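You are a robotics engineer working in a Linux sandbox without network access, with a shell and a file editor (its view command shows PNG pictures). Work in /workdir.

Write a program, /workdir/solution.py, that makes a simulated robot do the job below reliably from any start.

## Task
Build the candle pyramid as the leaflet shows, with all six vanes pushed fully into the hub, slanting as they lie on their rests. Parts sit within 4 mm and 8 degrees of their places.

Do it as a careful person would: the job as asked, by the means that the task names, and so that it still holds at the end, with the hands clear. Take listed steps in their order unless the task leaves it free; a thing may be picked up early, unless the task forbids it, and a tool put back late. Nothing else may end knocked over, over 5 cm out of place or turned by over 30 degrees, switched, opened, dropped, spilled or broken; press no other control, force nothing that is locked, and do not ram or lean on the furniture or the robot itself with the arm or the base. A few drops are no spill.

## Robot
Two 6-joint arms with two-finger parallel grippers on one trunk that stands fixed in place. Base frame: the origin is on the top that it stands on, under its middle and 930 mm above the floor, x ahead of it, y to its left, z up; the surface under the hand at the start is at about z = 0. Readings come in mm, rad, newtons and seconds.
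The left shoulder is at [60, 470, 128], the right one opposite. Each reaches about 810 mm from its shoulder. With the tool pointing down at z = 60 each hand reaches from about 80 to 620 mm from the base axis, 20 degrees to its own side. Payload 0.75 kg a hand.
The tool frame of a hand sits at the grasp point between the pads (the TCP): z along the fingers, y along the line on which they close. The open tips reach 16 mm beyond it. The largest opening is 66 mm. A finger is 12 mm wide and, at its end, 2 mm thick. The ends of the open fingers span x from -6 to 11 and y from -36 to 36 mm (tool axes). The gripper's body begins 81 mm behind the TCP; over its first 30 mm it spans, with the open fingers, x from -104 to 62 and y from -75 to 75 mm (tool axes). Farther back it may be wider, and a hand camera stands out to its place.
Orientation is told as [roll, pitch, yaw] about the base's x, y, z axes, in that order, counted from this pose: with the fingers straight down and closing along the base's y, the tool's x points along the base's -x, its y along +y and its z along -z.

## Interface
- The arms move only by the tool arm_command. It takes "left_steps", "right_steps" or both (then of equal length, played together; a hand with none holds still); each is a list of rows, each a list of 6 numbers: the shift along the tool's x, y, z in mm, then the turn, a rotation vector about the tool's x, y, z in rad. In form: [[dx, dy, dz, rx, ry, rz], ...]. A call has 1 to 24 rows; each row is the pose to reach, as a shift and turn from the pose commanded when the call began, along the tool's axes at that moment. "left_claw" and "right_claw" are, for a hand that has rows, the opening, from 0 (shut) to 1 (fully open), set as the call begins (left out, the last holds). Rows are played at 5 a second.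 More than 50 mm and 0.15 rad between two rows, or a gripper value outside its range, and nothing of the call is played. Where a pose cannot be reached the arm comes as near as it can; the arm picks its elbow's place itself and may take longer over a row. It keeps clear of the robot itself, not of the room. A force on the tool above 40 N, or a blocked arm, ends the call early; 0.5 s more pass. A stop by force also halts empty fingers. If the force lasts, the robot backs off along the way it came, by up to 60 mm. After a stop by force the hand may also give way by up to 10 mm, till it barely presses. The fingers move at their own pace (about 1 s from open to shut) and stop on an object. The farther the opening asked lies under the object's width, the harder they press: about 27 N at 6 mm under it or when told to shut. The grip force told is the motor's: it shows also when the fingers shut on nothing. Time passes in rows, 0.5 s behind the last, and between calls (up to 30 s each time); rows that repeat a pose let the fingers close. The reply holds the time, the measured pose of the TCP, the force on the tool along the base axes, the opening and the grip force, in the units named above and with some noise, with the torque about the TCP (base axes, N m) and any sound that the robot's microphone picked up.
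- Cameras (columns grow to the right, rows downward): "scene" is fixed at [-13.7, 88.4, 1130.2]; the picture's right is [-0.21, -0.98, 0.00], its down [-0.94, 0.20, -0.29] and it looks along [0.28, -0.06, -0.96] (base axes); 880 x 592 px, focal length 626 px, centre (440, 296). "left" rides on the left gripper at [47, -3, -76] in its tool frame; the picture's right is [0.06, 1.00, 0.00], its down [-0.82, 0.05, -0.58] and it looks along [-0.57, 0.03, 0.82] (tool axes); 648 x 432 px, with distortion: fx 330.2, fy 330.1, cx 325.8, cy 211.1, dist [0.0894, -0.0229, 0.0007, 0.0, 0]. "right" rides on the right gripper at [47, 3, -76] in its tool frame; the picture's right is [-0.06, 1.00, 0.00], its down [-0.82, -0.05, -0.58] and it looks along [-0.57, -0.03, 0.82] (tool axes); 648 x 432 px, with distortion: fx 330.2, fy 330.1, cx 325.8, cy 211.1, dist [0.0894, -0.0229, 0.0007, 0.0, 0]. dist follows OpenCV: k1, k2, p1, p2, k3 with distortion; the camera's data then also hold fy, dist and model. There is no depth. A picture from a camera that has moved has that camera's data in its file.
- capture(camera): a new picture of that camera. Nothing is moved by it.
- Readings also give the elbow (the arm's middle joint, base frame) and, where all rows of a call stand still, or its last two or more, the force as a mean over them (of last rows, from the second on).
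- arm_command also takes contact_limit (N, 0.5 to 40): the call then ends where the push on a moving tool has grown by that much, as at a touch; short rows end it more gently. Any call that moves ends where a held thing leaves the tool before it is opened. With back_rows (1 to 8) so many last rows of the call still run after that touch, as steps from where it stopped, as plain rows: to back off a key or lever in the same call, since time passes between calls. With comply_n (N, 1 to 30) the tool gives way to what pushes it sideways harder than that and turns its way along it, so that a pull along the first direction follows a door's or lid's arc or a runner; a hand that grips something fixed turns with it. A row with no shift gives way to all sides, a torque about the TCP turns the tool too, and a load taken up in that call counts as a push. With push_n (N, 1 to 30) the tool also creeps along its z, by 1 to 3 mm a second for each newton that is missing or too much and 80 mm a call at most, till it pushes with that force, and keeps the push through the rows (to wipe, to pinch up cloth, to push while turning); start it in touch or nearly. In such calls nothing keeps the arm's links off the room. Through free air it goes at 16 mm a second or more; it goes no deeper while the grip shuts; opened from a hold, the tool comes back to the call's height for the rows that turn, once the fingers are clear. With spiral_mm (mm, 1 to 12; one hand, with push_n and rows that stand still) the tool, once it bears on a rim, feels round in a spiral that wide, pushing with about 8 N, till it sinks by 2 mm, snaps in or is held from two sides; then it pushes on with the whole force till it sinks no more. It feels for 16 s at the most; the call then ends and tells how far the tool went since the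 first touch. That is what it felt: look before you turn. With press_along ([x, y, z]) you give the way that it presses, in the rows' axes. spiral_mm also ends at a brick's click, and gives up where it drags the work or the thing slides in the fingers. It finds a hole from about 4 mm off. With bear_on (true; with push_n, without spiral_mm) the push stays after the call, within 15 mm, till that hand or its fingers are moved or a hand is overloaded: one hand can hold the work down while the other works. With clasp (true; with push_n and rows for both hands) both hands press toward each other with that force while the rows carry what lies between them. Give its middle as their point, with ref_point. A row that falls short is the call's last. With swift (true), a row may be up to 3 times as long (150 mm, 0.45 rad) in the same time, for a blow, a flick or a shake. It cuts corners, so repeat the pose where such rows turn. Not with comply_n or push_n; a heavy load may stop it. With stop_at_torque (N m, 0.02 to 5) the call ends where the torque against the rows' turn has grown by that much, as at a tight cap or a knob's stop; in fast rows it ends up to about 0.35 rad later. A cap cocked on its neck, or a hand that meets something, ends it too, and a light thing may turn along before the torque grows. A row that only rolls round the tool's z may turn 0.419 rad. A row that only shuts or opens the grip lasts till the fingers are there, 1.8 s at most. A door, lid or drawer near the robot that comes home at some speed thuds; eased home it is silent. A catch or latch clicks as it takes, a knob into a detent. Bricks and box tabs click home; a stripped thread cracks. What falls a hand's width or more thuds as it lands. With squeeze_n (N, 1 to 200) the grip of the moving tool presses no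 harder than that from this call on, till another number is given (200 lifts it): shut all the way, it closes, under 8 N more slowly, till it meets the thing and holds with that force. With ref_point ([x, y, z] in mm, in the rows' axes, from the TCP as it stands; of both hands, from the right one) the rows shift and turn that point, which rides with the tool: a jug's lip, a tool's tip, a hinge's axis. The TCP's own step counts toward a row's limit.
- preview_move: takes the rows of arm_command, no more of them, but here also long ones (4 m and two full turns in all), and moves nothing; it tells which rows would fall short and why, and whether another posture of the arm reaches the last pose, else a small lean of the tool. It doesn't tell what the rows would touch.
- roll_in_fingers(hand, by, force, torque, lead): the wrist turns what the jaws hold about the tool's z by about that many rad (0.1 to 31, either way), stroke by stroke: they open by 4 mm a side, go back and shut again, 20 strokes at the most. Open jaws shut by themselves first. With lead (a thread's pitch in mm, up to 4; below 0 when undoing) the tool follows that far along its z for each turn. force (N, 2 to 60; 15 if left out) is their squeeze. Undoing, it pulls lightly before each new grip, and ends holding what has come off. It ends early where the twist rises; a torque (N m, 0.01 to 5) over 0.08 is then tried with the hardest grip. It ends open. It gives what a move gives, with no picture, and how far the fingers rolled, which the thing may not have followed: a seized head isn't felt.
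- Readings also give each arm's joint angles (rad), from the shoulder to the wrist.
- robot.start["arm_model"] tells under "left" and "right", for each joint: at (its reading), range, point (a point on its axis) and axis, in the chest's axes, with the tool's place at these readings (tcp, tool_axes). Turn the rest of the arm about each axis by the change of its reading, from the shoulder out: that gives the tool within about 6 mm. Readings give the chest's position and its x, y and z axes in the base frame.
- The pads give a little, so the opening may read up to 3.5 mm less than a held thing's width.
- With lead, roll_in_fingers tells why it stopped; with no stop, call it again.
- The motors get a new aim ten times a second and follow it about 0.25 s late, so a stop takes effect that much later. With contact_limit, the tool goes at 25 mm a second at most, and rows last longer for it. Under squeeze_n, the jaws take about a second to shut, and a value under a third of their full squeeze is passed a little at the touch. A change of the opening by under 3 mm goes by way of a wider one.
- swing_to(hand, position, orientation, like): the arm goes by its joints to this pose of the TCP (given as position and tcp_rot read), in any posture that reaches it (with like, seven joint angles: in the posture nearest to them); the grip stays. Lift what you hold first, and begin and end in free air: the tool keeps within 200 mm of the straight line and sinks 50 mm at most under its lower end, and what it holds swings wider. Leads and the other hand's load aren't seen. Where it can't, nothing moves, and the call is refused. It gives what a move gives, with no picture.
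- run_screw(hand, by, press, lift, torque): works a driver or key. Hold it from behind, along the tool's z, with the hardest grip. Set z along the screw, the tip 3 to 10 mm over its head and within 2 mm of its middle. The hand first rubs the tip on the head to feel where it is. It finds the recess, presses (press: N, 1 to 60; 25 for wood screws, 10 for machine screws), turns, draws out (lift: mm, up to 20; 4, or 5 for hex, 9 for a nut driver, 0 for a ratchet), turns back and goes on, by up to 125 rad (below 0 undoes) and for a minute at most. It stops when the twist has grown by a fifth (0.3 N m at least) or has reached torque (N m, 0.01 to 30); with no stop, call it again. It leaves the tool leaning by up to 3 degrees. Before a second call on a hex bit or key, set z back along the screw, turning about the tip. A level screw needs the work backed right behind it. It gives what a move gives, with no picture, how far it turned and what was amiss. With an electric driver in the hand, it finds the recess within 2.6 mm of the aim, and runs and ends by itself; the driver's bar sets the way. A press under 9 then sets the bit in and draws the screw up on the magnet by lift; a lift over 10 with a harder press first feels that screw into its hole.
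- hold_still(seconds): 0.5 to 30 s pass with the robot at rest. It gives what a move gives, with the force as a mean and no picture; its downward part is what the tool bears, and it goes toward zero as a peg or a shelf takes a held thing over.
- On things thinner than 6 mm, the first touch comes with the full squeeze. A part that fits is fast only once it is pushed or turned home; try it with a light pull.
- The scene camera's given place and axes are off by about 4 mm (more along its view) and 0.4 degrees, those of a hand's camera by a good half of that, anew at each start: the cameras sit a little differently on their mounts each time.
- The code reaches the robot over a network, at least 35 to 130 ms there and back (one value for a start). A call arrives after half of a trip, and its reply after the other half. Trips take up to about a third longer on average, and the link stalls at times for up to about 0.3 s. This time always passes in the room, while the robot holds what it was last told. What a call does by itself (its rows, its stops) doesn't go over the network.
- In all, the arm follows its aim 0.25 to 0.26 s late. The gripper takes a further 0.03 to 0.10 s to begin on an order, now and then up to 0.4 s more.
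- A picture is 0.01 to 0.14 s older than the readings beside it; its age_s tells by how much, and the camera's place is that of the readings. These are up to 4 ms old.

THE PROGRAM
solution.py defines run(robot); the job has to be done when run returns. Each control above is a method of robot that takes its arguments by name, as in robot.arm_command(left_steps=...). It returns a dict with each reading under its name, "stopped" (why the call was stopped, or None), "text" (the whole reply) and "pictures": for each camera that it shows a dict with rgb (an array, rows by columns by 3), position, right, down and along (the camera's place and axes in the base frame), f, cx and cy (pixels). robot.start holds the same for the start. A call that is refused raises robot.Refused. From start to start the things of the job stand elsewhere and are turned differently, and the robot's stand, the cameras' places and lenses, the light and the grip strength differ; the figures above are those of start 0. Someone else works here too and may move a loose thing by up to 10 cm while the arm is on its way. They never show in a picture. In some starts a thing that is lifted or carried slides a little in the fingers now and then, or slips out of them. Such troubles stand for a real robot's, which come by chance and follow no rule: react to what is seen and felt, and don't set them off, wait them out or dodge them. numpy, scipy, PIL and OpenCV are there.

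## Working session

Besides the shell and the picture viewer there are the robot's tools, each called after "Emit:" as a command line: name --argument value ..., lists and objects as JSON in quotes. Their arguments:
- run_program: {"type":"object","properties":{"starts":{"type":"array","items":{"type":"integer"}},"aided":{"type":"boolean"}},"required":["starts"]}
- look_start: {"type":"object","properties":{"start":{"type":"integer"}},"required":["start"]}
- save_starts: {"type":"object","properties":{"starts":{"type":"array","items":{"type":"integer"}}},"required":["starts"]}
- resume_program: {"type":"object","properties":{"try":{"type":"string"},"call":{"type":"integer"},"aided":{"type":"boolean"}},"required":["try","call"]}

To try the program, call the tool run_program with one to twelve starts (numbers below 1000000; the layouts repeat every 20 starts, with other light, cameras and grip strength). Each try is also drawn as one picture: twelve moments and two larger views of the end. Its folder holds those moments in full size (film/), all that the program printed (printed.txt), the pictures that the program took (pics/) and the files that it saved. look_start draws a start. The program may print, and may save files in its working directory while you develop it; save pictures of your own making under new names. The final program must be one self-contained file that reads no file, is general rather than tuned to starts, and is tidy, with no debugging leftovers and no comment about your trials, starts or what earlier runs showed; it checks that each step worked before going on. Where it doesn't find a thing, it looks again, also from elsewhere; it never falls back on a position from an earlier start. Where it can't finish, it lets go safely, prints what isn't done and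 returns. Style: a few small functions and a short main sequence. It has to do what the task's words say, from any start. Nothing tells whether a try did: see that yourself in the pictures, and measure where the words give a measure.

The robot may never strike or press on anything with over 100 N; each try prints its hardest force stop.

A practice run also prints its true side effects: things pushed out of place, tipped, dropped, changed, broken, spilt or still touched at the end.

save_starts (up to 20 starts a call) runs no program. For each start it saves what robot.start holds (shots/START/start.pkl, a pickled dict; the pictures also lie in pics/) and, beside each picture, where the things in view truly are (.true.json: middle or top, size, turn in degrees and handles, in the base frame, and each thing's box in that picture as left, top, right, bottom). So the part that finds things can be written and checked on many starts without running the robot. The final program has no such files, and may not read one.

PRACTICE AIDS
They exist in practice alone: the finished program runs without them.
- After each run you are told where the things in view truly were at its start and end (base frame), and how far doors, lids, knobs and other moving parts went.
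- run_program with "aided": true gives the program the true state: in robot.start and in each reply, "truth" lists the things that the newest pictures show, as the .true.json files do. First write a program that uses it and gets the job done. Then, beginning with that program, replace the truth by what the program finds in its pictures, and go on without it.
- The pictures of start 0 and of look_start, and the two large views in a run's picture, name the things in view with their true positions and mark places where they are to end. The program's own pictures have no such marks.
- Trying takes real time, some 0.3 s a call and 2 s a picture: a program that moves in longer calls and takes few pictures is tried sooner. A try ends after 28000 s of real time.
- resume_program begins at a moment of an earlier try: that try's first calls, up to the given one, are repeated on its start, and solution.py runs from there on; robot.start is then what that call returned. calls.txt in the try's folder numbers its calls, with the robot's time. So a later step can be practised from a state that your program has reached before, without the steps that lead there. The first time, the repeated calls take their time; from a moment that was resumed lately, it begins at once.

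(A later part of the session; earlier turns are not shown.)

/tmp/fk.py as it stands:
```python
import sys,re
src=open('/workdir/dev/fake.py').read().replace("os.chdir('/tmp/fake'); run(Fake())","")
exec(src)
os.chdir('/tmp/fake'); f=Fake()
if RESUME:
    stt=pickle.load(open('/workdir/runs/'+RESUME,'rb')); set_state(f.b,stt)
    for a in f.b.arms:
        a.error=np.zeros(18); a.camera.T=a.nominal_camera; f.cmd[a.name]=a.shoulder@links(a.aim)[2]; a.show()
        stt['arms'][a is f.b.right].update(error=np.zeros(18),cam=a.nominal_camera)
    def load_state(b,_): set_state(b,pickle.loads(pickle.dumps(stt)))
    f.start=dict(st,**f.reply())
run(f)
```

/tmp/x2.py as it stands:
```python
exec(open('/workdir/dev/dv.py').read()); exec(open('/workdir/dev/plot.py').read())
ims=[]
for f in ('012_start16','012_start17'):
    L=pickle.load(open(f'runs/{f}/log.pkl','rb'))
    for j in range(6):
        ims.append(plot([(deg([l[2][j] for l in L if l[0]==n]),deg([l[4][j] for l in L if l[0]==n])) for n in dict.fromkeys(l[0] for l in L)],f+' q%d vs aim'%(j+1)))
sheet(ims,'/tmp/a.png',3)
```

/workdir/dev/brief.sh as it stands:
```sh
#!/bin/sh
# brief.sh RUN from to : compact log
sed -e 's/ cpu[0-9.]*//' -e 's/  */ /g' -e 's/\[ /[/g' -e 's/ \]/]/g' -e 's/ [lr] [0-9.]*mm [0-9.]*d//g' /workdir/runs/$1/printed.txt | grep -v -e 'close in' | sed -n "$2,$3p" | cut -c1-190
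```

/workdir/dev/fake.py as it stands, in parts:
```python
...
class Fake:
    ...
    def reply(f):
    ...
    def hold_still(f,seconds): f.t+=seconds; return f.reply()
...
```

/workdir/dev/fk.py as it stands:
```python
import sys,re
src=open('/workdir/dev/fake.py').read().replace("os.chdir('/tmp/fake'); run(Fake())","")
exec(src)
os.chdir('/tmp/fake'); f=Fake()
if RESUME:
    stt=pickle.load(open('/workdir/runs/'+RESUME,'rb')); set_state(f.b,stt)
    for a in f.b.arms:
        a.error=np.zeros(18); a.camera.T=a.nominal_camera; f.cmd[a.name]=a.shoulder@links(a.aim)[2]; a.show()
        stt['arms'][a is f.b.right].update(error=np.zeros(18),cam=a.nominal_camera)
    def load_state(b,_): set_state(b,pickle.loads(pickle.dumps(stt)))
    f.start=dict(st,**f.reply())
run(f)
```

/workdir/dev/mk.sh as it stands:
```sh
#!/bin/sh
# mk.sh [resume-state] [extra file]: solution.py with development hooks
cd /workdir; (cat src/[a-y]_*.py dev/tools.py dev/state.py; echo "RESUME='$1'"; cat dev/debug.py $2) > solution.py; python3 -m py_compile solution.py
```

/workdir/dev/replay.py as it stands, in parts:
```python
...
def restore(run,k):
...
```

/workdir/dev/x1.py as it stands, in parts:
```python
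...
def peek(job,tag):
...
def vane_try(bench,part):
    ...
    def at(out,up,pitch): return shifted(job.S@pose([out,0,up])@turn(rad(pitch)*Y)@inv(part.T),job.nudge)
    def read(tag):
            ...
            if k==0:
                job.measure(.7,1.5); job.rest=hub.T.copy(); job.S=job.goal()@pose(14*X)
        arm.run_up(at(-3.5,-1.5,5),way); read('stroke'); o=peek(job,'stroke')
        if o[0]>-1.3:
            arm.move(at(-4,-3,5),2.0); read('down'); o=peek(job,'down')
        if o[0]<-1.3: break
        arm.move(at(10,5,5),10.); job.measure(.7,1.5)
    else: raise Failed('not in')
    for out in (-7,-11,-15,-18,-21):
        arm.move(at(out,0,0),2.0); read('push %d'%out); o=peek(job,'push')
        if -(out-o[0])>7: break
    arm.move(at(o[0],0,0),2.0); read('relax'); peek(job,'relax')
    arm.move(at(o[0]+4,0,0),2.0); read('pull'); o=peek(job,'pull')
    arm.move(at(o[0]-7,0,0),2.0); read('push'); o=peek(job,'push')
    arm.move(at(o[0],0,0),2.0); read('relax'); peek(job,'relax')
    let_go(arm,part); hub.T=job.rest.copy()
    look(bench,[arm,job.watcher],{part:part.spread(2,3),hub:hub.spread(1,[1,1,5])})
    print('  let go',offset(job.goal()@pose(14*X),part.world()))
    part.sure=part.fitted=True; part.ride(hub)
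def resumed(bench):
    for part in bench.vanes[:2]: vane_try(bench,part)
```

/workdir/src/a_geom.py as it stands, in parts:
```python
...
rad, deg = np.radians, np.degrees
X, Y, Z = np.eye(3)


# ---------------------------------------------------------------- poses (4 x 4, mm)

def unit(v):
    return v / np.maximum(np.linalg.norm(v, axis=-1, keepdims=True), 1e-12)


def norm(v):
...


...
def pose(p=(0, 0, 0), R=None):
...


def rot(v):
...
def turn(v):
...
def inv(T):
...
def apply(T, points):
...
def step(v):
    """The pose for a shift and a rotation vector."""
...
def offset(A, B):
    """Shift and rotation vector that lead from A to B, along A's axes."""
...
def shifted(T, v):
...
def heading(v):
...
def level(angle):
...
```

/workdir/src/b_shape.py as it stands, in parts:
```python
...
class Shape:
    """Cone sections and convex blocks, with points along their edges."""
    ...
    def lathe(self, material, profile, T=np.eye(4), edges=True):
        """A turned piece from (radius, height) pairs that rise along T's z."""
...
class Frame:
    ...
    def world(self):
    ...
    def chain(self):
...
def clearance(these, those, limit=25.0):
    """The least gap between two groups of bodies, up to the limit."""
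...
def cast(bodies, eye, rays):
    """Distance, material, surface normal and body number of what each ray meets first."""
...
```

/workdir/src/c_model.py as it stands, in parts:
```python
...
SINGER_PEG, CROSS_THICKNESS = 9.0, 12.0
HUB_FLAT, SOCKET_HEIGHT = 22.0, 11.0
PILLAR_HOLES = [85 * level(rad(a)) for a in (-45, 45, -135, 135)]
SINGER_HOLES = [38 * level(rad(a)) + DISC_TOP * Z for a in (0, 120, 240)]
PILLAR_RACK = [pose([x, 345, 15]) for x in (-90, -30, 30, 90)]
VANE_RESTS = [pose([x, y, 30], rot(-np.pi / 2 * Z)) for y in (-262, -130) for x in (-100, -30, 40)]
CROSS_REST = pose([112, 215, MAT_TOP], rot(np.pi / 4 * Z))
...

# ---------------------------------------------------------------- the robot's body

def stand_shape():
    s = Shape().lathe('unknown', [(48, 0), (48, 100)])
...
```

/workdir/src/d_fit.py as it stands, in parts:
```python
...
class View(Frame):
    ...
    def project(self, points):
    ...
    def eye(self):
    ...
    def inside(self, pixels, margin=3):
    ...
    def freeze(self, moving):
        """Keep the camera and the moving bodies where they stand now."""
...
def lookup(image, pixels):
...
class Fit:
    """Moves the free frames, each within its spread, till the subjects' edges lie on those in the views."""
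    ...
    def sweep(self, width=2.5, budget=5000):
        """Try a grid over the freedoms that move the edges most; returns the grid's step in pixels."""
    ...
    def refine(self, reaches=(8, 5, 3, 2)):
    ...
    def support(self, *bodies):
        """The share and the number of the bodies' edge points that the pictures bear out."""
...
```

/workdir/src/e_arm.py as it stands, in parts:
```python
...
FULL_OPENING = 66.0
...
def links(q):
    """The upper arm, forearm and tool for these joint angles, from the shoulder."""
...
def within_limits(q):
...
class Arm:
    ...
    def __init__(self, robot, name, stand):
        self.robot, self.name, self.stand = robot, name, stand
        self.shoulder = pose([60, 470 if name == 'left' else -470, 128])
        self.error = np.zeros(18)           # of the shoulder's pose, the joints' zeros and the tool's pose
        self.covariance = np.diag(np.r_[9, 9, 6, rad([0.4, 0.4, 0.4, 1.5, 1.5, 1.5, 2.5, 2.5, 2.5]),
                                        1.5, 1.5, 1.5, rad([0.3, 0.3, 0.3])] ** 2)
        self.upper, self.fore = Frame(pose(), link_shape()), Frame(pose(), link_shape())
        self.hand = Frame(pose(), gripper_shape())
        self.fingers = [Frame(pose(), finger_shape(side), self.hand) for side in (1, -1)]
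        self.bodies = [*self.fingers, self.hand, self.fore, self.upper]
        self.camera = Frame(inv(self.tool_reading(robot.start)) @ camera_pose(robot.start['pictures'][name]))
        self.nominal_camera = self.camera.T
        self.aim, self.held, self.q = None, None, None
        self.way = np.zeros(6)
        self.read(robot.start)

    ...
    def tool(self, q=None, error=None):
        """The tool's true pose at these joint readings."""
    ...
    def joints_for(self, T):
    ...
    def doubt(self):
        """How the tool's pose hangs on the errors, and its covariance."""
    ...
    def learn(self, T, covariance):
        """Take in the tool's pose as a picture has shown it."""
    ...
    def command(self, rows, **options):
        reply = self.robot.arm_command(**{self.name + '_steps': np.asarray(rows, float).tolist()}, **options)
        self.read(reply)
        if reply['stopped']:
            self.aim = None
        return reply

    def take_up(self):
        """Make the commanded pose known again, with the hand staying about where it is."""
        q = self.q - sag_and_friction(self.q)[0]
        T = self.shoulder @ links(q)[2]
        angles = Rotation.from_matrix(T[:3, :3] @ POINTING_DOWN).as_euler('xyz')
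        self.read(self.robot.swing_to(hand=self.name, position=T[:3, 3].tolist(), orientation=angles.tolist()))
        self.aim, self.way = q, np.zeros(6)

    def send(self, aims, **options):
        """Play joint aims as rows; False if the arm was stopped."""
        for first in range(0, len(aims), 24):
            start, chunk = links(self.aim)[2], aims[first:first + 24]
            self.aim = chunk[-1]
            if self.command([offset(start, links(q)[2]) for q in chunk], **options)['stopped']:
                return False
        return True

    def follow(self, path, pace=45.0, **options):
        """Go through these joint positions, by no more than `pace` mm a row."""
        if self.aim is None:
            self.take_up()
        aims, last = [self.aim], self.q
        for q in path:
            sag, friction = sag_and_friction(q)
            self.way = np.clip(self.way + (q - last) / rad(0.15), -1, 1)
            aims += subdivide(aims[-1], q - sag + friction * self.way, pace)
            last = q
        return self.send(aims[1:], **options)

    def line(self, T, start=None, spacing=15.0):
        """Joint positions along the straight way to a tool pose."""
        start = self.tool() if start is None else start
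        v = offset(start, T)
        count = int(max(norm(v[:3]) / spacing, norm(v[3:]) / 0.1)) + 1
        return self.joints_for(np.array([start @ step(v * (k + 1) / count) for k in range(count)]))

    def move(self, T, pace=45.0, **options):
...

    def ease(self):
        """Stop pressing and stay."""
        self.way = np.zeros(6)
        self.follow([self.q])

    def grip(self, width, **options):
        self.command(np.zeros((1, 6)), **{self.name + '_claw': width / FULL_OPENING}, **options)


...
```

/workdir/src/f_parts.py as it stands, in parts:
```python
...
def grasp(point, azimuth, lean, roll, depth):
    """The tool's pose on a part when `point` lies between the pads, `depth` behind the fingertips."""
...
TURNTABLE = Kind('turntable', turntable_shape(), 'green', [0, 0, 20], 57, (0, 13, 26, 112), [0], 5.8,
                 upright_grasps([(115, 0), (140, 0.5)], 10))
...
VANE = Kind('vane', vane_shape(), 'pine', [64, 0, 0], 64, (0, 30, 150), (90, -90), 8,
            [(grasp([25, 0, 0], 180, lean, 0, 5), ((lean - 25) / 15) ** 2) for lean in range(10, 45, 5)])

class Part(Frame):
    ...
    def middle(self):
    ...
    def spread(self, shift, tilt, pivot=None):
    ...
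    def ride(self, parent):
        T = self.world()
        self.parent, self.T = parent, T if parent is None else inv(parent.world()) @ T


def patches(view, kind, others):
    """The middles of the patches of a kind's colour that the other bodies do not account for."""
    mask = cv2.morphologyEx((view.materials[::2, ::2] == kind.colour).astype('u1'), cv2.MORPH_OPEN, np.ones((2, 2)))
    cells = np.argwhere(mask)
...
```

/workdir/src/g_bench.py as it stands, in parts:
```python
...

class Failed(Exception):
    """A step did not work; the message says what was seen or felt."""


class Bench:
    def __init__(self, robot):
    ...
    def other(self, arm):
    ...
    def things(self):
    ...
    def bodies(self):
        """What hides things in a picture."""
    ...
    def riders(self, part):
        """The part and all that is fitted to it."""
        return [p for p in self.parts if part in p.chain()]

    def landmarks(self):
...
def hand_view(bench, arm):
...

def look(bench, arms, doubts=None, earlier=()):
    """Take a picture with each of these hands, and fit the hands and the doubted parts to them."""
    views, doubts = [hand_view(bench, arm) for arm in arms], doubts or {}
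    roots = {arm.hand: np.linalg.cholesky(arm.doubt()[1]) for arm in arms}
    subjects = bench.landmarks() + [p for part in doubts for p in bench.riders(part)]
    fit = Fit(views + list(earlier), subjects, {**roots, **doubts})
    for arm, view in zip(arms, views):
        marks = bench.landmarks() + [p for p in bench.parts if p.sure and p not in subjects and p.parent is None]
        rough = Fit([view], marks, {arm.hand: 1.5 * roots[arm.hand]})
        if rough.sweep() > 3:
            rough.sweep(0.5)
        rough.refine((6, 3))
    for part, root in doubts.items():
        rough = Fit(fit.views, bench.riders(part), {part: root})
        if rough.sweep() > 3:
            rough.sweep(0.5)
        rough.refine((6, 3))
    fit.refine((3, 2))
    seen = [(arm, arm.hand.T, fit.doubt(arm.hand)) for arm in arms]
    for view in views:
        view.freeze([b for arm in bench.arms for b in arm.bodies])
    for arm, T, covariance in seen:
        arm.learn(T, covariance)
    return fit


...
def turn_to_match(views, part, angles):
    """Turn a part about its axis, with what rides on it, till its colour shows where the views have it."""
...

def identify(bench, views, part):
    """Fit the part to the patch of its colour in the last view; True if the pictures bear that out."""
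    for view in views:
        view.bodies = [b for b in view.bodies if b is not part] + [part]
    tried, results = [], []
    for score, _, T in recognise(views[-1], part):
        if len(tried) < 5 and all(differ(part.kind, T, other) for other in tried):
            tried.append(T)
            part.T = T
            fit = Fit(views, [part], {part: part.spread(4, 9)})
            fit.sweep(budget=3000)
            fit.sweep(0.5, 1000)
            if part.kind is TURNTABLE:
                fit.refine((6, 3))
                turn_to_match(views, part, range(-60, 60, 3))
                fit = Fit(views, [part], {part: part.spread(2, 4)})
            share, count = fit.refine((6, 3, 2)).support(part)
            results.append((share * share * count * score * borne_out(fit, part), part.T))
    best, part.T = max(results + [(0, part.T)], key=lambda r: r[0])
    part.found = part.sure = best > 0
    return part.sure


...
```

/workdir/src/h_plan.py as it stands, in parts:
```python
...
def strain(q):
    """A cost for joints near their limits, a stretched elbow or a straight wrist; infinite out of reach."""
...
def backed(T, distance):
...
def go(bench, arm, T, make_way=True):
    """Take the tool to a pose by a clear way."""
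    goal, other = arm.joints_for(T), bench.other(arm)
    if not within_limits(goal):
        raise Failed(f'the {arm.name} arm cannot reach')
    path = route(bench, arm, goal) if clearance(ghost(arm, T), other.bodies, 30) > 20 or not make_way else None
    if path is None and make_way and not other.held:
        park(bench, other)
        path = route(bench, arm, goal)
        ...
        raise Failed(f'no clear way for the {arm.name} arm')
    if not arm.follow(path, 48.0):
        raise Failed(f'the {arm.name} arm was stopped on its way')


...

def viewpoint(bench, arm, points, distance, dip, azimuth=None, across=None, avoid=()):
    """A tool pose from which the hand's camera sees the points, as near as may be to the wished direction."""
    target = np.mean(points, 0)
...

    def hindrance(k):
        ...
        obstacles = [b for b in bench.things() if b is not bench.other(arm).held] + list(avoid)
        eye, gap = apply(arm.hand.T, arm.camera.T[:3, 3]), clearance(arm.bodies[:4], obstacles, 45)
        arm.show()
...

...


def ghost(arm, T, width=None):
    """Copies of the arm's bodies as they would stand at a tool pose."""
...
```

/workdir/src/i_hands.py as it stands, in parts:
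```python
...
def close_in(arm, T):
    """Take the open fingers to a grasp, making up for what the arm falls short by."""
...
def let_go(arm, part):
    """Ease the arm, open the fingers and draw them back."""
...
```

```bash
cd /workdir; dev/brief.sh 014_start16 1 80; ls runs/014_start16 | head -70 | tr '\n' ' '; head -3 runs/014_start16/calls.txt
```

```text
 grasp vane [-100. -262. 30.] tilt0.0 yaw-90.0 az90 lean20 dn cost 2.4
 look1 c357 t537 marks 0.71/247 | vane 0.86/107 d0.9,0.8 [-100.4 -262.5 29.3] tilt0.5 yaw-90.6
 gripped 6.9
 hover 12 ahead 13.0 aside [0.99 -0.56 -0.99] nudge [-0.34 1. 0.7] F [-5.6 -8.3 -2.6]
 look2 c367 t552 marks 0.79/352 | vane 0.77/215 d2.0,1.1 [-16.5 -31.9 175.9] tilt0.4 yaw-119.3 | hub 0.89/218 d0.5,0.7 [0.2 -0.1 166.2] tilt0.8 yaw179.9
 read hover [3.24 1.28 7.76] [0.2 4.83 0.09]
 look3 c370 t555 marks 0.79/327 | vane 0.72/209 d0.0,0.1 [-10.9 -21.3 185.] tilt4.5 yaw-120.1 | hub 0.91/182 d0.2,0.4 [0.1 0.1 166.1] tilt0.7 yaw-179.7
 read hover [3.65 0.09 6.35] [0.22 4.71 -0.07]
 read stroke [-2.99 0.13 -0.46] [-0.14 5.07 -0.03]
 peek1 stroke c374: out -3.32 lat -0.17 up -0.10 rpy [-0.07 1.91 1.82] hub moved [-1.06 0.62 0.24] yaw 178.4 sup 0.82 0.76 F [11.03 -0.37 -1.44]
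 read push -7 [-6.81 -0.09 0.38] [0.11 -0.21 0.18]
 peek2 push c377: out -8.27 lat -0.04 up 0.27 rpy [0.36 -0.33 1.71] hub moved [0.39 0.01 0.01] yaw 178.7 sup 0.85 0.74 F [11.72 0.07 -4.44]
 read push -11 [-10.53 -0.39 -0.08] [0.24 -0.09 0.23]
 peek3 push c380: out -10.51 lat -0.03 up -0.00 rpy [0.68 -2.12 2.45] hub moved [-1.05 -0.29 -0.06] yaw 178.1 sup 0.84 0.71 F [11.5 0.04 -3.54]
 read push -15 [-14.14 -0.13 0.33] [-0.02 -0.2 0.06]
 peek4 push c383: out -13.73 lat -0.22 up -0.09 rpy [0.54 -1.54 2.08] hub moved [-1.32 -0.2 0.03] yaw 178.3 sup 0.79 0.70 F [11.85 -0.56 -3.45]
 read push -18 [-17.1 0.19 0.66] [-0.12 -0.22 -0.12]
 peek5 push c386: out -13.78 lat -0.21 up -0.14 rpy [0.56 -0.32 1.84] hub moved [-4.41 0.19 0.31] yaw 178.4 sup 0.81 0.69 F [12.12 0.16 -3.14]
 read push -21 [-20.51 -0.31 1.16] [-0.21 0.02 -0.25]
 peek6 push c389: out -13.86 lat -0.04 up 0.00 rpy [0.66 0.32 1.9] hub moved [-7.53 -0.38 0.61] yaw 178.2 sup 0.84 0.66 F [12.41 0.66 -2.43]
 read relax [-13.74 -0.33 0.16] [-0.14 -0.02 -0.1]
 peek7 relax c392: out -13.69 lat -0.10 up 0.05 rpy [0.72 -1.77 1.59] hub moved [-0.93 -0.09 -0.] yaw 178.5 sup 0.80 0.73 F [-13.1 -0.25 2.04]
 read pull [-10.71 -1. 0.41] [0.08 0.22 -0.14]
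 peek8 pull c395: out -13.67 lat -0.08 up 0.19 rpy [0.77 -1.71 1.34] hub moved [1.84 -0.96 0.27] yaw 178.7 sup 0.84 0.76 F [-13.33 -0.87 4.13]
 read push [-20.13 -2.24 1.57] [-0.01 0.09 0.07]
 peek9 push c398: out -11.23 lat -0.22 up 0.12 rpy [-0.4 0.3 1.38] hub moved [-9.69 -2.16 0.42] yaw 179.0 sup 0.83 0.68 F [13.05 0.34 -2.64]
 read relax [-10.78 -0.01 -0.07] [0.03 -0.16 0.02]
 peek10 relax c401: out -11.38 lat -0.03 up -0.00 rpy [0.75 -2.13 1.78] hub moved [-0.47 0.36 -0.13] yaw 178.4 sup 0.84 0.78 F [-13.47 -0.82 3.43]
 look4 c407 t585 marks 0.76/331 | vane 0.62/189 d3.5,4.1 [-6. -11.9 174.2] tilt4.2 yaw-120.6 | hub 0.85/367 d1.0,3.1 [1.1 0.4 165.8] tilt2.3 yaw178.4
 let go [-8.15 0.37 -2.08 0.06 -0.09 0.02]
 grasp vane [-30. -262. 30.] tilt0.0 yaw-90.0 az90 lean20 dn cost 2.2
 look5 c409 t590 marks 0.85/342 | vane 0.93/116 d0.9,0.7 [-30.2 -262. 29.1] tilt0.5 yaw-90.5
 gripped 6.6
 hover 12 ahead 13.3 aside [0.47 0.25 0.07] nudge [-0.77 0.64 -0.03] F [-8.5 -9.6 -4.3]
 look6 c419 t605 marks 0.77/345 | vane 0.54/123 d2.4,1.2 [18.4 -31.3 176.3] tilt3.0 yaw-61.2 | hub 0.87/240 d0.8,0.5 [0.4 0.5 166.1] tilt2.5 yaw178.0
 read hover [4.81 -0.47 6.78] [0.16 4.94 0.12]
 look7 c422 t608 marks 0.78/320 | vane 0.60/141 d0.2,0.5 [11.7 -22.5 183.1] tilt7.0 yaw-61.7 | hub 0.86/212 d0.1,0.3 [0.2 0.5 166.1] tilt2.6 yaw178.0
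 read hover [2.15 0.82 7.31] [0.11 4.74 0.03]
 read stroke [-1.25 1.05 -0.51] [0.43 4.79 0.01]
 peek11 stroke c426: out -2.31 lat -0.28 up 0.07 rpy [0.09 3.13 -2.37] hub moved [-0.58 1.02 0.02] yaw -179.6 sup 0.86 0.56 F [-0.91 3.83 4.56]
 read push -7 [-6.39 0.17 0.58] [0.05 -0.33 -0.02]
 peek12 push c429: out -7.80 lat -0.59 up 0.22 rpy [-1.46 -0.82 -1.02] hub moved [0.26 1.33 -0.03] yaw 179.0 sup 0.75 0.54 F [6.61 -13.41 -2.88]
 read push -11 [-8.33 1.29 0.34] [0.08 -0.36 -0.2]
 peek13 push c432: out -8.52 lat 0.90 up 0.10 rpy [-0.7 -1.04 1.09] hub moved [-1.7 0.95 0.19] yaw 176.7 sup 0.70 0.54 F [6.21 -12.98 -3.81]
 read push -15 [-13.65 0.62 1.12] [-0.04 -0.2 -0.21]
 peek14 push c435: out -9.80 lat -1.31 up 0.33 rpy [-2.31 -0.25 -4.58] hub moved [-5.63 1.82 0.67] yaw -177.7 sup 0.66 0.56 F [7.32 -13. -3.57]
 read push -18 [-15.51 -0.5 1.51] [-0.25 -0.3 -0.22]
 peek15 push c438: out -13.96 lat -1.37 up 0.66 rpy [-4.37 0.57 -1.63] hub moved [-3.21 1.47 0.66] yaw 179.4 sup 0.62 0.59 F [6.53 -10.56 -4.87]
 read push -21 [-17.35 -0.71 1.76] [-0.11 -0.24 -0.12]
 peek16 push c441: out -14.17 lat -1.60 up 0.49 rpy [-5.94 2.94 0.85] hub moved [-4.07 2.51 0.53] yaw 176.6 sup 0.53 0.58 F [6.09 -10.78 -5.28]
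 read relax [-12.95 0.81 0.5] [0.15 -0.27 -0.06]
 peek17 relax c444: out -14.75 lat -2.26 up -0.00 rpy [-6.78 2.47 1.47] hub moved [1.07 5.08 0.4] yaw 176.0 sup 0.48 0.55 F [-8.47 14.41 3.09]
 read pull [-10.87 0.09 0.48] [0.29 -0.31 0.15]
 peek18 pull c447: out -14.60 lat -2.34 up 0.13 rpy [-6.38 1.94 2.2] hub moved [3.03 3.95 0.39] yaw 175.7 sup 0.51 0.56 F [-8.45 14.97 4.08]
 read push [-18.73 0.79 1.49] [0.29 -0.12 0.23]
 peek19 push c450: out -14.19 lat -1.61 up 0.29 rpy [-5.28 1.69 -0.87] hub moved [-5.8 3.98 0.59] yaw 178.5 sup 0.50 0.54 F [7.33 -12.65 -2.28]
 read relax [-13.13 0.82 0.61] [0.22 -0.46 -0.11]
 peek20 relax c453: out -14.96 lat -1.80 up -0.26 rpy [-5.9 1.54 0.61] hub moved [0.85 4.16 0.54] yaw 176.9 sup 0.51 0.51 F [-8.47 14.77 4.68]
 look8 c459 t640 marks 0.80/353 | vane 0.68/155 d0.9,2.5 [4.4 -7.1 176.9] tilt4.4 yaw-61.8 | hub 0.83/372 d0.5,1.2 [0.4 0.9 165.8] tilt2.8 yaw179.1
 let go [-13.42 0.07 0.38 0. 0.04 -0.02]
K001.pkl K002.pkl K003.pkl K004.pkl K005.pkl K006.pkl K007.pkl K008.pkl L001.jpg L002.jpg L003.jpg L004.jpg L005.jpg L006.jpg L007.jpg L008.jpg P001.jpg P002.jpg P003.jpg P004.jpg P005.jpg P006.jpg P007.jpg P008.jpg P009.jpg P010.jpg P011.jpg P012.jpg P013.jpg P014.jpg P015.jpg P016.jpg P017.jpg P018.jpg P019.jpg P020.jpg calls.txt film film.png log.pkl pics printed.txt solution.py 1 0.1 s capture
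2 1.9 s swing_to
3 6.0 s arm_command
```

View /workdir/runs/014_start16/L008.jpg

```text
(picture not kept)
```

```bash
cd /workdir && ls runs/014_start16/film; python3 -c "
import cv2
im=cv2.imread('runs/014_start16/film.png'); print(im.shape)
h=im.shape[0]; cv2.imwrite('/tmp/a.png',im[int(h*0.55):])"
```

```text
00_0s.png
01_24s.png
02_52s.png
03_93s.png
04_119s.png
05_152s.png
06_195s.png
07_249s.png
08_314s.png
09_439s.png
10_545s.png
11_640s.png
(1000, 1280, 3)
```

View /tmp/a.png

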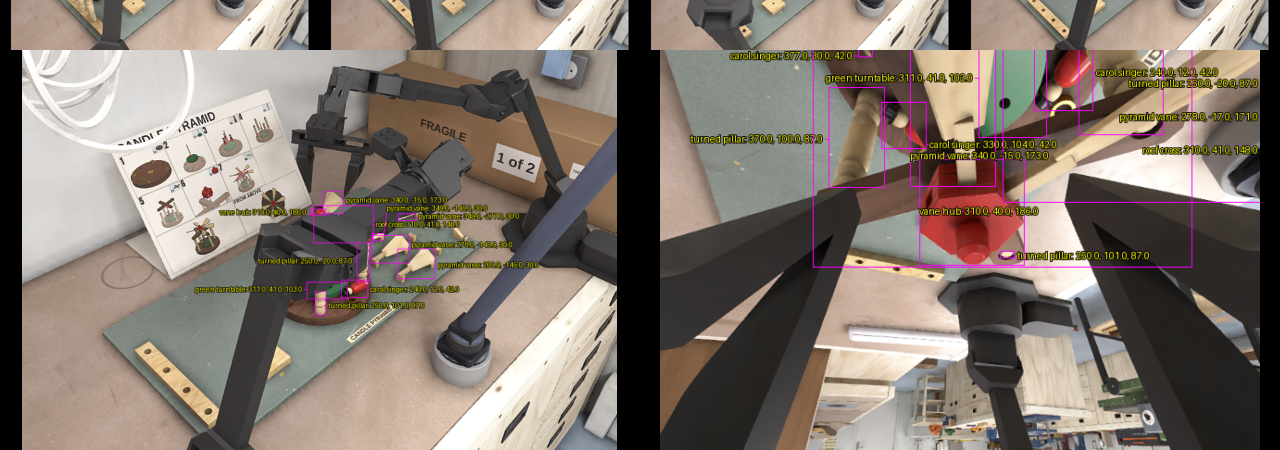

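```bash
cd /workdir && python3 - <<'EOF'
s=open('dev/x1.py').read()
a=s.index("    for out in (-7,-11"); b=s.index("    let_go(arm,part)")
s=s[:a]+'''    for out in (-9,-15):
        arm.move(at(out,0,0),2.0); read('push %d'%out); o=peek(job,'push')
    left=job.watcher; best=None
    for lean in (35,45,55):
      for roll in (180,0):
        for daz in (0,-30,30,-60,60):
            T=grasp(apply(job.rest,[0,0,31]),deg(heading(job.S[:3,0]))+daz,lean,roll,4.5)
            q=left.joints_for(T)
            if not (within_limits(q) and within_limits(left.joints_for(backed(T,55)))): continue
            gap=clearance(ghost(left,T,30),arm.bodies,40); g2=clearance(ghost(left,T,30)[2:4],[b for b in bench.things() if b is not hub],30)
            c=strain(q)+abs(daz)/60+max(0,25-gap)/5+max(0,15-g2)/3+(roll==0)*.5
            if best is None or c<best[0]: best=(c,T,lean,roll,daz,gap,g2)
    print('hold',best[0],best[2:]); T=best[1]
    go(bench,left,backed(T,55),False); left.grip(30); close_in(left,T); left.grip(0); peek(job,'held')
    for out in (-18,-22,-27,-33):
        arm.move(at(out,0,0),2.0); read('push %d'%out); o=peek(job,'push'); print('     left F',left.force@job.S[:3,:3])
    arm.move(at(-14,0,0),2.0); read('relax'); o=peek(job,'relax')
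    for out in (-11,-8,-5):
        arm.move(at(out,0,0),2.0); read('pull'); bench.robot.hold_still(seconds=1.5); o=peek(job,'pull')
    arm.move(at(-18,0,0),2.0); read('push'); o=peek(job,'push')
    arm.move(at(-14,0,0),2.0); read('relax'); peek(job,'relax')
    left.ease(); left.grip(30); left.move(backed(left.tool(),50),20.); left.grip(66)
'''+s[b:]
s=s.replace("bench.vanes[:2]","bench.vanes[:1]")
open('dev/x2.py','w').write(s)
EOF
dev/mk.sh 013_start16/S0355.pkl dev/x2.py; export OMP_NUM_THREADS=1; timeout 500 python3 -u dev/fk.py 16 2>&1 | grep -e hold -e Error -e line -e 'let go' -e Failed | cut -c1-200
```

```text
hold 2.1142390330842087 (55, 180, 0, np.float64(14.928464494762071), 30)
  let go [-13.48  -0.57   0.99   0.01  -0.01  -0.01]
```

Emit:
resume_program --try "013_start16" --call 355

```text
start 16: the program ran to its end; ended at 617 s after 75 calls; force stops 0; side effects: none; picture: runs/015_start16/film.png
truly, at the start (base frame, mm): green turntable middle [121.0, 88.0, 79.0], turned -8.0 degrees; carol singer middle [400.0, -253.0, 42.0], turned 32.0 degrees; carol singer middle [399.0, -172.0, 42.0], turned 118.0 degrees; carol singer middle [229.0, -364.0, 30.0], turned -30.0 degrees; turned pillar middle [220.0, 385.0, 81.0], turned -90.0 degrees; turned pillar middle [280.0, 385.0, 81.0], turned -90.0 degrees; turned pillar middle [340.0, 385.0, 81.0], turned -90.0 degrees; turned pillar middle [400.0, 385.0, 81.0], turned -90.0 degrees; roof cross middle [422.0, 255.0, 18.0], turned -45.0 degrees; vane hub middle [385.0, -384.0, 20.0], turned 160.0 degrees; pyramid vane middle [209.0, -145.0, 30.0], turned -91.0 degrees; pyramid vane middle [209.0, -277.0, 30.0], turned -91.0 degrees; pyramid vane middle [279.0, -145.0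, 30.0], turned -91.0 degrees; pyramid vane middle [279.0, -277.0, 30.0], turned -91.0 degrees; pyramid vane middle [349.0, -145.0, 30.0], turned -91.0 degrees; pyramid vane middle [349.0, -277.0, 30.0], turned -91.0 degrees
truly, at the end (base frame, mm): green turntable middle [311.0, 41.0, 103.0], turned 46.0 degrees; carol singer middle [241.0, 12.0, 42.0], turned -9.0 degrees; carol singer middle [331.0, 104.0, 42.0], turned 75.0 degrees; carol singer middle [380.0, 30.0, 42.0], turned -174.0 degrees; turned pillar middle [371.0, -20.0, 87.0], turned 1.0 degrees; turned pillar middle [371.0, 101.0, 87.0], turned -90.0 degrees; turned pillar middle [251.0, -19.0, 87.0], turned 164.0 degrees; turned pillar middle [251.0, 101.0, 87.0], turned 164.0 degrees; roof cross middle [311.0, 41.0, 148.0], turned -45.0 degrees; vane hub middle [310.0, 40.0, 186.0], turned -60.0 degrees; pyramid vane middle [209.0, -145.0, 30.0], turned -91.0 degrees; pyramid vane middle [280.0, -14.0, 172.0], turned -119.0 degrees; pyramid vane middle [279.0, -145.0, 30.0], turned -91.0 degrees; pyramid vane middle [279.0, -277.0, 30.0], turned -91.0 degrees; pyramid vane middle [349.0, -145.0, 30.0], turned -91.0 degrees; pyramid vane middle [349.0, -277.0, 30.0], turned -91.0 degrees
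0.08  1.09 -0.14] hub moved [-2.52  0.57  0.28] yaw -179.6 sup 0.79 0.66 F [11.91 -0.87 -2.94]
  read push -18 [-16.22   1.05   1.01] [ 0.19 -0.66 -0.15]
  peek5 push c390: out -13.68 lat -0.28 up 0.41 rpy [ 0.72 -0.52 -0.37] hub moved [-3.1   1.15  0.2 ] yaw -179.6 sup 0.74 0.71 F [16.07  2.54 -2.21]
     left F [0.05 4.91 5.16]
  read push -22 [-20.37   3.44   1.43] [ 0.35 -0.65 -0.31]
  peek6 push c393: out -13.75 lat -0.12 up 0.53 rpy [ 1.17 -0.47 -0.81] hub moved [-7.62  2.94  0.67] yaw -179.3 sup 0.74 0.62 F [18.83  1.94 -3.33]
     left F [0.05 4.91 5.16]
  read push -27 [-24.01   4.7    1.86] [ 0.25 -0.71 -0.51]
  peek7 push c396: out -13.78 lat -0.48 up 0.54 rpy [ 0.67 -1.29 -0.71] hub moved [-11.24   4.83   0.79] yaw -179.5 sup 0.77 0.63 F [9.44 2.   3.7 ]
     left F [0.05 4.91 5.16]
  read push -33 [-26.85   5.49   1.57] [ 0.21 -1.25 -0.54]
  peek8 push c399: out -13.53 lat 0.09 up 0.25 rpy [ 1.04  0.01 -0.79] hub moved [-13.84   4.84   0.77] yaw -179.6 sup 0.75 0.53 F [26.85  3.62 -1.03]
     left F [0.05 4.91 5.16]
  read relax [-15.37  -0.35   1.4 ] [ 0.   -0.02  0.05]
  peek9 relax c402: out -8.20 lat -0.30 up 2.96 rpy [-1.62 -3.98  2.72] hub moved [-9.04  0.82 -0.9 ] yaw 177.5 sup 0.44 0.54 F [-12.49   0.07   3.44]
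  read pull [-11.95  -1.11   1.09] [-0.16  0.16  0.16]
  peek10 pull c406: out -11.22 lat -0.42 up 0.68 rpy [0.01 0.23 1.11] hub moved [-1.07 -0.78 -0.03] yaw 179.2 sup 0.82 0.67 F [-14.03  -0.47   3.23]
  read pull [-9.13 -1.16  1.21] [0.06 0.3  0.15]
  peek11 pull c410: out -8.59 lat -0.02 up 0.75 rpy [0.99 0.2  1.47] hub moved [-0.87 -1.15  0.09] yaw 179.0 sup 0.77 0.67 F [-12.93  -0.18   3.53]
  read pull [-6.1  -1.12  1.38] [0.05 0.49 0.28]
  peek12 pull c414: out -5.86 lat 0.02 up 0.58 rpy [0.74 0.89 1.47] hub moved [-0.73 -1.26  0.02] yaw 179.0 sup 0.77 0.64 F [-13.56   0.73   2.85]
  read push [-15.82  -0.17   1.08] [ 0.07 -0.08  0.14]
  peek13 push c417: out -13.66 lat -0.63 up 0.51 rpy [0.92 0.66 1.36] hub moved [-2.99  0.17  0.01] yaw 179.0 sup 0.67 0.67 F [16.19  1.91 -1.32]
  read relax [-15.31  -0.44   1.23] [ 0.18 -0.09  0.19]
  peek14 relax c420: out -13.62 lat -0.58 up 0.39 rpy [1.34 1.94 1.39] hub moved [-2.16 -0.21  0.18] yaw 179.0 sup 0.62 0.70 F [-12.42   0.32   4.74]
 look4 c430 t616 r 0.4mm 0.13d l 1.6mm 0.18d marks 0.78/404 | vane 0.91/159 d6.1,1.6 [ -4.   -7.2 174.1] tilt1.5 yaw-119.1 | hub 0.76/403 d1.0,3.0 [  0.7   0.6 165.6] tilt2.7 yaw179.9 cpu0.8
  let go [-13.28  -0.14  -2.04  -0.01  -0.02   0.02]
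```

```bash
cd /workdir && cp -r src bak/src_b
python3 - <<'EOF'
import re
p='src/c_model.py'; s=open(p).read()
s=s.replace("HUB_FLAT, SOCKET_HEIGHT = 22.0, 11.0","HUB_FLAT, SOCKET_HEIGHT, SOCKET_DEPTH = 22.0, 11.0, 13.8\nSHAFT_FOOT, PILLAR_FOOT, CROSS_FOOT, HUB_FOOT = 24.4, 21.0, 142.0, 166.0")
s=s.replace("for y in (-262, -130) for x in (-100, -30, 40)]","for y in (-130, -262) for x in (40, -30, -100)]")
s=s.replace('''

# ---------------------------------------------------------------- the robot's body''','''

def rotor_shape():
    """The space that the vanes sweep."""
    return Shape().lathe('unknown', [(120, HUB_FOOT - 8), (120, HUB_FOOT + 24)])


# ---------------------------------------------------------------- the robot's body''')
open(p,'w').write(s)

p='src/a_geom.py'; s=open(p).read()
s=s.replace('''X, Y, Z = np.eye(3)
''','''X, Y, Z = np.eye(3)


class Failed(Exception):
    """A step did not work; the message says what was seen or felt."""
''')
open(p,'w').write(s)

p='src/e_arm.py'; s=open(p).read()
s=s.replace('''        self.shoulder = pose([60, 470 if name == 'left' else -470, 128])
''','''        self.side = 1 if name == 'left' else -1
        self.shoulder = pose([60, 470 * self.side, 128])
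''')
s=s.replace('''        self.read(reply)
        if reply['stopped']:
            self.aim = None
        return reply
''','''        self.read(reply)
        if reply['stopped']:
            self.aim = None
            self.read(self.robot.hold_still(seconds=1))
        if self.held and self.width < 0.45 * self.held.kind.width:
            part, self.held = self.held, None
            part.lose()
            raise Failed(f'the {part.kind.name} left the fingers')
        if reply['stopped']:
            raise Failed(f"the {self.name} arm was stopped: {reply['stopped']}")
''')
s=s.replace('''    def send(self, aims, **options):
        """Play joint aims as rows; False if the arm was stopped."""
        for first in range(0, len(aims), 24):
            start, chunk = links(self.aim)[2], aims[first:first + 24]
            self.aim = chunk[-1]
            if self.command([offset(start, links(q)[2]) for q in chunk], **options)['stopped']:
                return False
        return True

    def follow(self, path, pace=45.0, **options):
        """Go through these joint positions, by no more than `pace` mm a row."""
''','''    def send(self, aims):
        for first in range(0, len(aims), 24):
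            start, chunk = links(self.aim)[2], aims[first:first + 24]
            self.aim = chunk[-1]
            self.command([offset(start, links(q)[2]) for q in chunk])

    def follow(self, path, pace=45.0):
        """Go through these joint positions, by no more than `pace` mm a row."""
''')
s=s.replace("        return self.send(aims[1:], **options)\n","        self.send(aims[1:])\n")
a=s.index("    def line(self"); b=s.index("    def ease(self)")
s=s[:a]+'''    def reach(self, poses):
        path = self.joints_for(np.array(poses))
        if not within_limits(path).all():
            raise Failed(f'the {self.name} arm cannot reach')
        return path

    def move(self, T, pace):
        """Go straight to a tool pose."""
        start = self.tool()
        v = offset(start, T)
        count = int(max(norm(v[:3]) / (0.7 * pace), norm(v[3:]) / 0.1)) + 1
        self.follow(self.reach([start @ step(v * (k + 1) / count) for k in range(count)]), pace)

    def run_up(self, T, way):
        """Come to a pose along `way` with every joint moving, so that friction leaves much the same miss each time."""
        line = self.reach([shifted(T, -way * back) for back in (32, 24, 17, 11, 7, 3, 0)])
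        span = line[-1] - line[0]
        extra = np.sign(span) * np.maximum(rad([0.5, 0.9, 0.7, 0.6, 0.6, 0.8]) - abs(span), 0)
        path = line - np.outer([1, 0.65, 0.3, 0, 0, 0, 0], extra)
        self.follow([line[2], path[0], *path])

'''+s[b:]
s=s.replace('''    def grip(self, width, **options):
        self.command(np.zeros((1, 6)), **{self.name + '_claw': width / FULL_OPENING}, **options)''','''    def grip(self, width):
        self.command(np.zeros((1, 6)), **{self.name + '_claw': width / FULL_OPENING})''')
open(p,'w').write(s)

p='src/f_parts.py'; s=open(p).read()
s=s.replace('''            [(grasp([25, 0, 0], 180, lean, 0, 5), ((lean - 25) / 15) ** 2) for lean in range(10, 45, 5)])''','''            [(grasp([25, 0, 0], 180, lean, roll, 5), ((lean - 25) / 15) ** 2 + roll / 45)
             for lean in range(10, 45, 5) for roll in (0, 180)])''')
s=s.replace('''        self.parent, self.T = parent, T if parent is None else inv(parent.world()) @ T
''','''        self.parent, self.T = parent, T if parent is None else inv(parent.world()) @ T

    def lose(self):
        self.ride(None)
        self.found = self.sure = self.fitted = False
''')
open(p,'w').write(s)

p='src/g_bench.py'; s=open(p).read()
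s=s.replace('''class Failed(Exception):
    """A step did not work; the message says what was seen or felt."""


''','')
s=s.replace('''        return [p for p in self.parts if part in p.chain()]''','''        return [p for p in [self.base, *self.parts] if part in p.chain()]''')
a=s.index("def look("); b=s.index("def identify(")
s=s[:a]+'''def fit_roughly(views, subjects, frame, root):
    fit = Fit(views, subjects, {frame: root})
    if fit.sweep() > 3:
        fit.sweep(0.5)
    fit.refine((6, 3))


def look(bench, arms, doubts=None, earlier=()):
    """Take a picture with each of these hands, and fit the hands, the base and the doubted parts to them."""
    views, doubts = [hand_view(bench, arm) for arm in arms], doubts or {}
    roots = {arm.hand: np.linalg.cholesky(arm.doubt()[1]) for arm in arms}
    fit = Fit(views + list(earlier), bench.landmarks() + list(doubts),
              {**roots, bench.base: spread([0.4, 0.4, 0], [0, 0, 0.2]), **doubts})
    marks = bench.landmarks() + [p for p in bench.parts if p.sure and p not in doubts and p.parent is None]
    for arm, view in zip(arms, views):
        fit_roughly([view], marks, arm.hand, 1.5 * roots[arm.hand])
    for part, root in doubts.items():
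        fit_roughly(fit.views, bench.riders(part), part, root)
    fit.refine((3, 2))
    seen = [(arm, arm.hand.T, fit.doubt(arm.hand)) for arm in arms]
    for view in views:
        view.freeze([b for arm in bench.arms for b in arm.bodies])
    for arm, T, covariance in seen:
        arm.learn(T, covariance)
    return fit


def peek(bench, doubts):
    """Fit the doubted parts alone to a picture from each hand, for when the whole pyramid may be leaning."""
    views = [hand_view(bench, arm) for arm in bench.arms]
    fit = Fit(views, list(doubts), doubts)
    for part, root in doubts.items():
        fit_roughly(views, bench.riders(part), part, root)
    return fit.refine((3, 2))


def borne_out(fit, part):
    share, count = fit.support(part)
    return share > 0.45 and count > 12


def find_holes(bench, views):
    """Turn the turntable about its shaft till its free holes lie on the dark spots of its disc."""
    turntable, angles = bench.turntable, rad(np.arange(-180, 180, 2))
    ring = np.array([0 * X] + [6.8 * level(k * np.pi / 3) for k in range(6)])
    points = apply(turntable.world(), np.array([rot(a * Z) @ SINGER_HOLES[0] + ring for a in angles]))
    darkness = np.zeros(len(angles))
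    for view in views:
        pixels, away = view.project(points), points[:, 0] - view.eye()
        light = np.log(lookup(view.rgb, pixels)[..., 1] + 5)
        fixed = [b for b in view.bodies if b not in bench.singers or not b.fitted]
        clear = cast(fixed, view.eye(), unit(away))[0] > np.linalg.norm(away, axis=1) - 5
        darkness += np.clip(light[:, 1:].min(1) - light[:, 0], 0, 0.6) * (clear & view.inside(pixels).all(1))
    holes = free_seats(turntable, [pose(hole) for hole in SINGER_HOLES], bench.singers)
    scores = sum(np.roll(darkness, -round(deg(heading(T[:3, 3])) / 2)) for T in holes) - 0.05 * abs(angles)
    turntable.T = turntable.T @ turn(angles[np.argmax(scores)] * Z)
    Fit(views, [turntable], {turntable: turntable.spread(0.3, [0.3, 0.3, 3])}).refine((5, 3, 2))
    return scores.max() > 0.2


def free_seats(holder, seats, parts):
    """The seats on a holder that none of the fitted parts has taken."""
    return [T for T in seats
            if all(norm(apply(holder.world() @ T, p.kind.middle) - p.middle()) > 35 for p in parts if p.fitted)]


'''+s[b:]
s=s.replace('''            if part.kind is TURNTABLE:
                fit.refine((6, 3))
                turn_to_match(views, part, range(-60, 60, 3))
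                fit = Fit(views, [part], {part: part.spread(2, 4)})
''','')
open(p,'w').write(s)

p='src/h_plan.py'; s=open(p).read()
s=s.replace('''    goal, other = arm.joints_for(T), bench.other(arm)
    if not within_limits(goal):
        raise Failed(f'the {arm.name} arm cannot reach')
''','''    goal, other = arm.reach(T), bench.other(arm)
''')
s=s.replace('''    if not arm.follow(path, 48.0):
        raise Failed(f'the {arm.name} arm was stopped on its way')
''','''    arm.follow(path, 48.0)
''')
s=s.replace("across=None, avoid=()):","across=None, avoid=(), shun=()):")
s=s.replace("clearance(arm.bodies[:4], obstacles, 45)","clearance(arm.bodies[:4], obstacles + list(shun), 45)")
s=s.replace('''    """A tool pose from which the hand's camera sees the points, as near as may be to the wished direction."""''','''    """A tool pose from which the hand's camera sees the points past `avoid`, and that keeps out of `shun`."""''')
open(p,'w').write(s)
EOF
cat > /tmp/t.py <<'EOF'
exec(open('/workdir/dev/replay.py').read())
for R,ks in (('013_start16',(18,19,20,22,26,30,33,38,41)),('013_start17',(18,19,20,21,26,27))):
  for k in ks:
    try: b,arms,d=restore(R,k)
    except Exception as e: print(R,k,e); continue
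    if not b.turntable.fitted: continue
    for s in b.singers: 
        if s.fitted: s.fitted=s.found=False; s.parent=None
    t=time.process_time(); fit=look(b,arms,d); t1=time.process_time(); y0=deg(heading(b.turntable.T[:3,0]))
    ok=find_holes(b,fit.views)
    print(R,k,len(arms),ok,'yaw %.1f -> %.1f'%(y0,deg(heading(b.turntable.T[:3,0]))),'base',b.base.T[:3,3],'%.2f'%deg(heading(b.base.T[:3,0])),'cpu %.1f %.2f'%(t1-t,time.process_time()-t1))
EOF
export OMP_NUM_THREADS=1; python3 /tmp/t.py
```

```text
013_start16 18 1 False yaw 15.5 -> 15.5 base [-0.01 -0.16 -0.  ] -0.05 cpu 0.3 0.03
013_start16 19 1 False yaw 15.5 -> 15.5 base [0. 0. 0.] 0.00 cpu 0.2 0.01
013_start16 20 2 True yaw 17.0 -> 45.7 base [ 0.13  0.22 -0.  ] -0.09 cpu 0.9 0.14
013_start16 22 2 True yaw 14.2 -> 46.0 base [ 0.07  0.14 -0.  ] -0.06 cpu 0.8 0.14
013_start16 26 2 True yaw 17.3 -> 45.8 base [ 0.07  0.15 -0.  ] -0.01 cpu 0.8 0.12
013_start16 30 1 True yaw 18.3 -> 46.2 base [ 0.13 -0.03 -0.  ] -0.03 cpu 0.3 0.07
013_start16 33 2 True yaw 11.5 -> 46.2 base [ 0.15 -0.03 -0.  ] -0.09 cpu 0.9 0.13
013_start16 38 1 True yaw 3.0 -> 43.5 base [ 0.2  -0.12 -0.  ] -0.03 cpu 0.3 0.07
013_start16 41 2 True yaw 7.6 -> 45.8 base [-0.19  0.49 -0.  ] -0.05 cpu 0.9 0.13
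013_start17 18 1 True yaw -44.9 -> -44.9 base [-0.27 -0.02  0.  ] -0.03 cpu 0.3 0.05
013_start17 19 1 False yaw -44.9 -> -44.9 base [-0.24 -0.04  0.  ] -0.05 cpu 0.4 0.04
013_start17 20 2 True yaw -44.9 -> -44.9 base [ 0.17 -0.05 -0.  ] 0.02 cpu 0.9 0.15
013_start17 21 2 True yaw -45.1 -> -45.0 base [ 0.08 -0.05 -0.  ] 0.03 cpu 0.8 0.15
013_start17 26 2 True yaw -51.2 -> -47.8 base [ 0.09  0.07 -0.  ] 0.02 cpu 0.7 0.16
013_start17 27 1 True yaw -51.2 -> -48.4 base [ 0.06  0.03 -0.  ] -0.04 cpu 0.3 0.08
```

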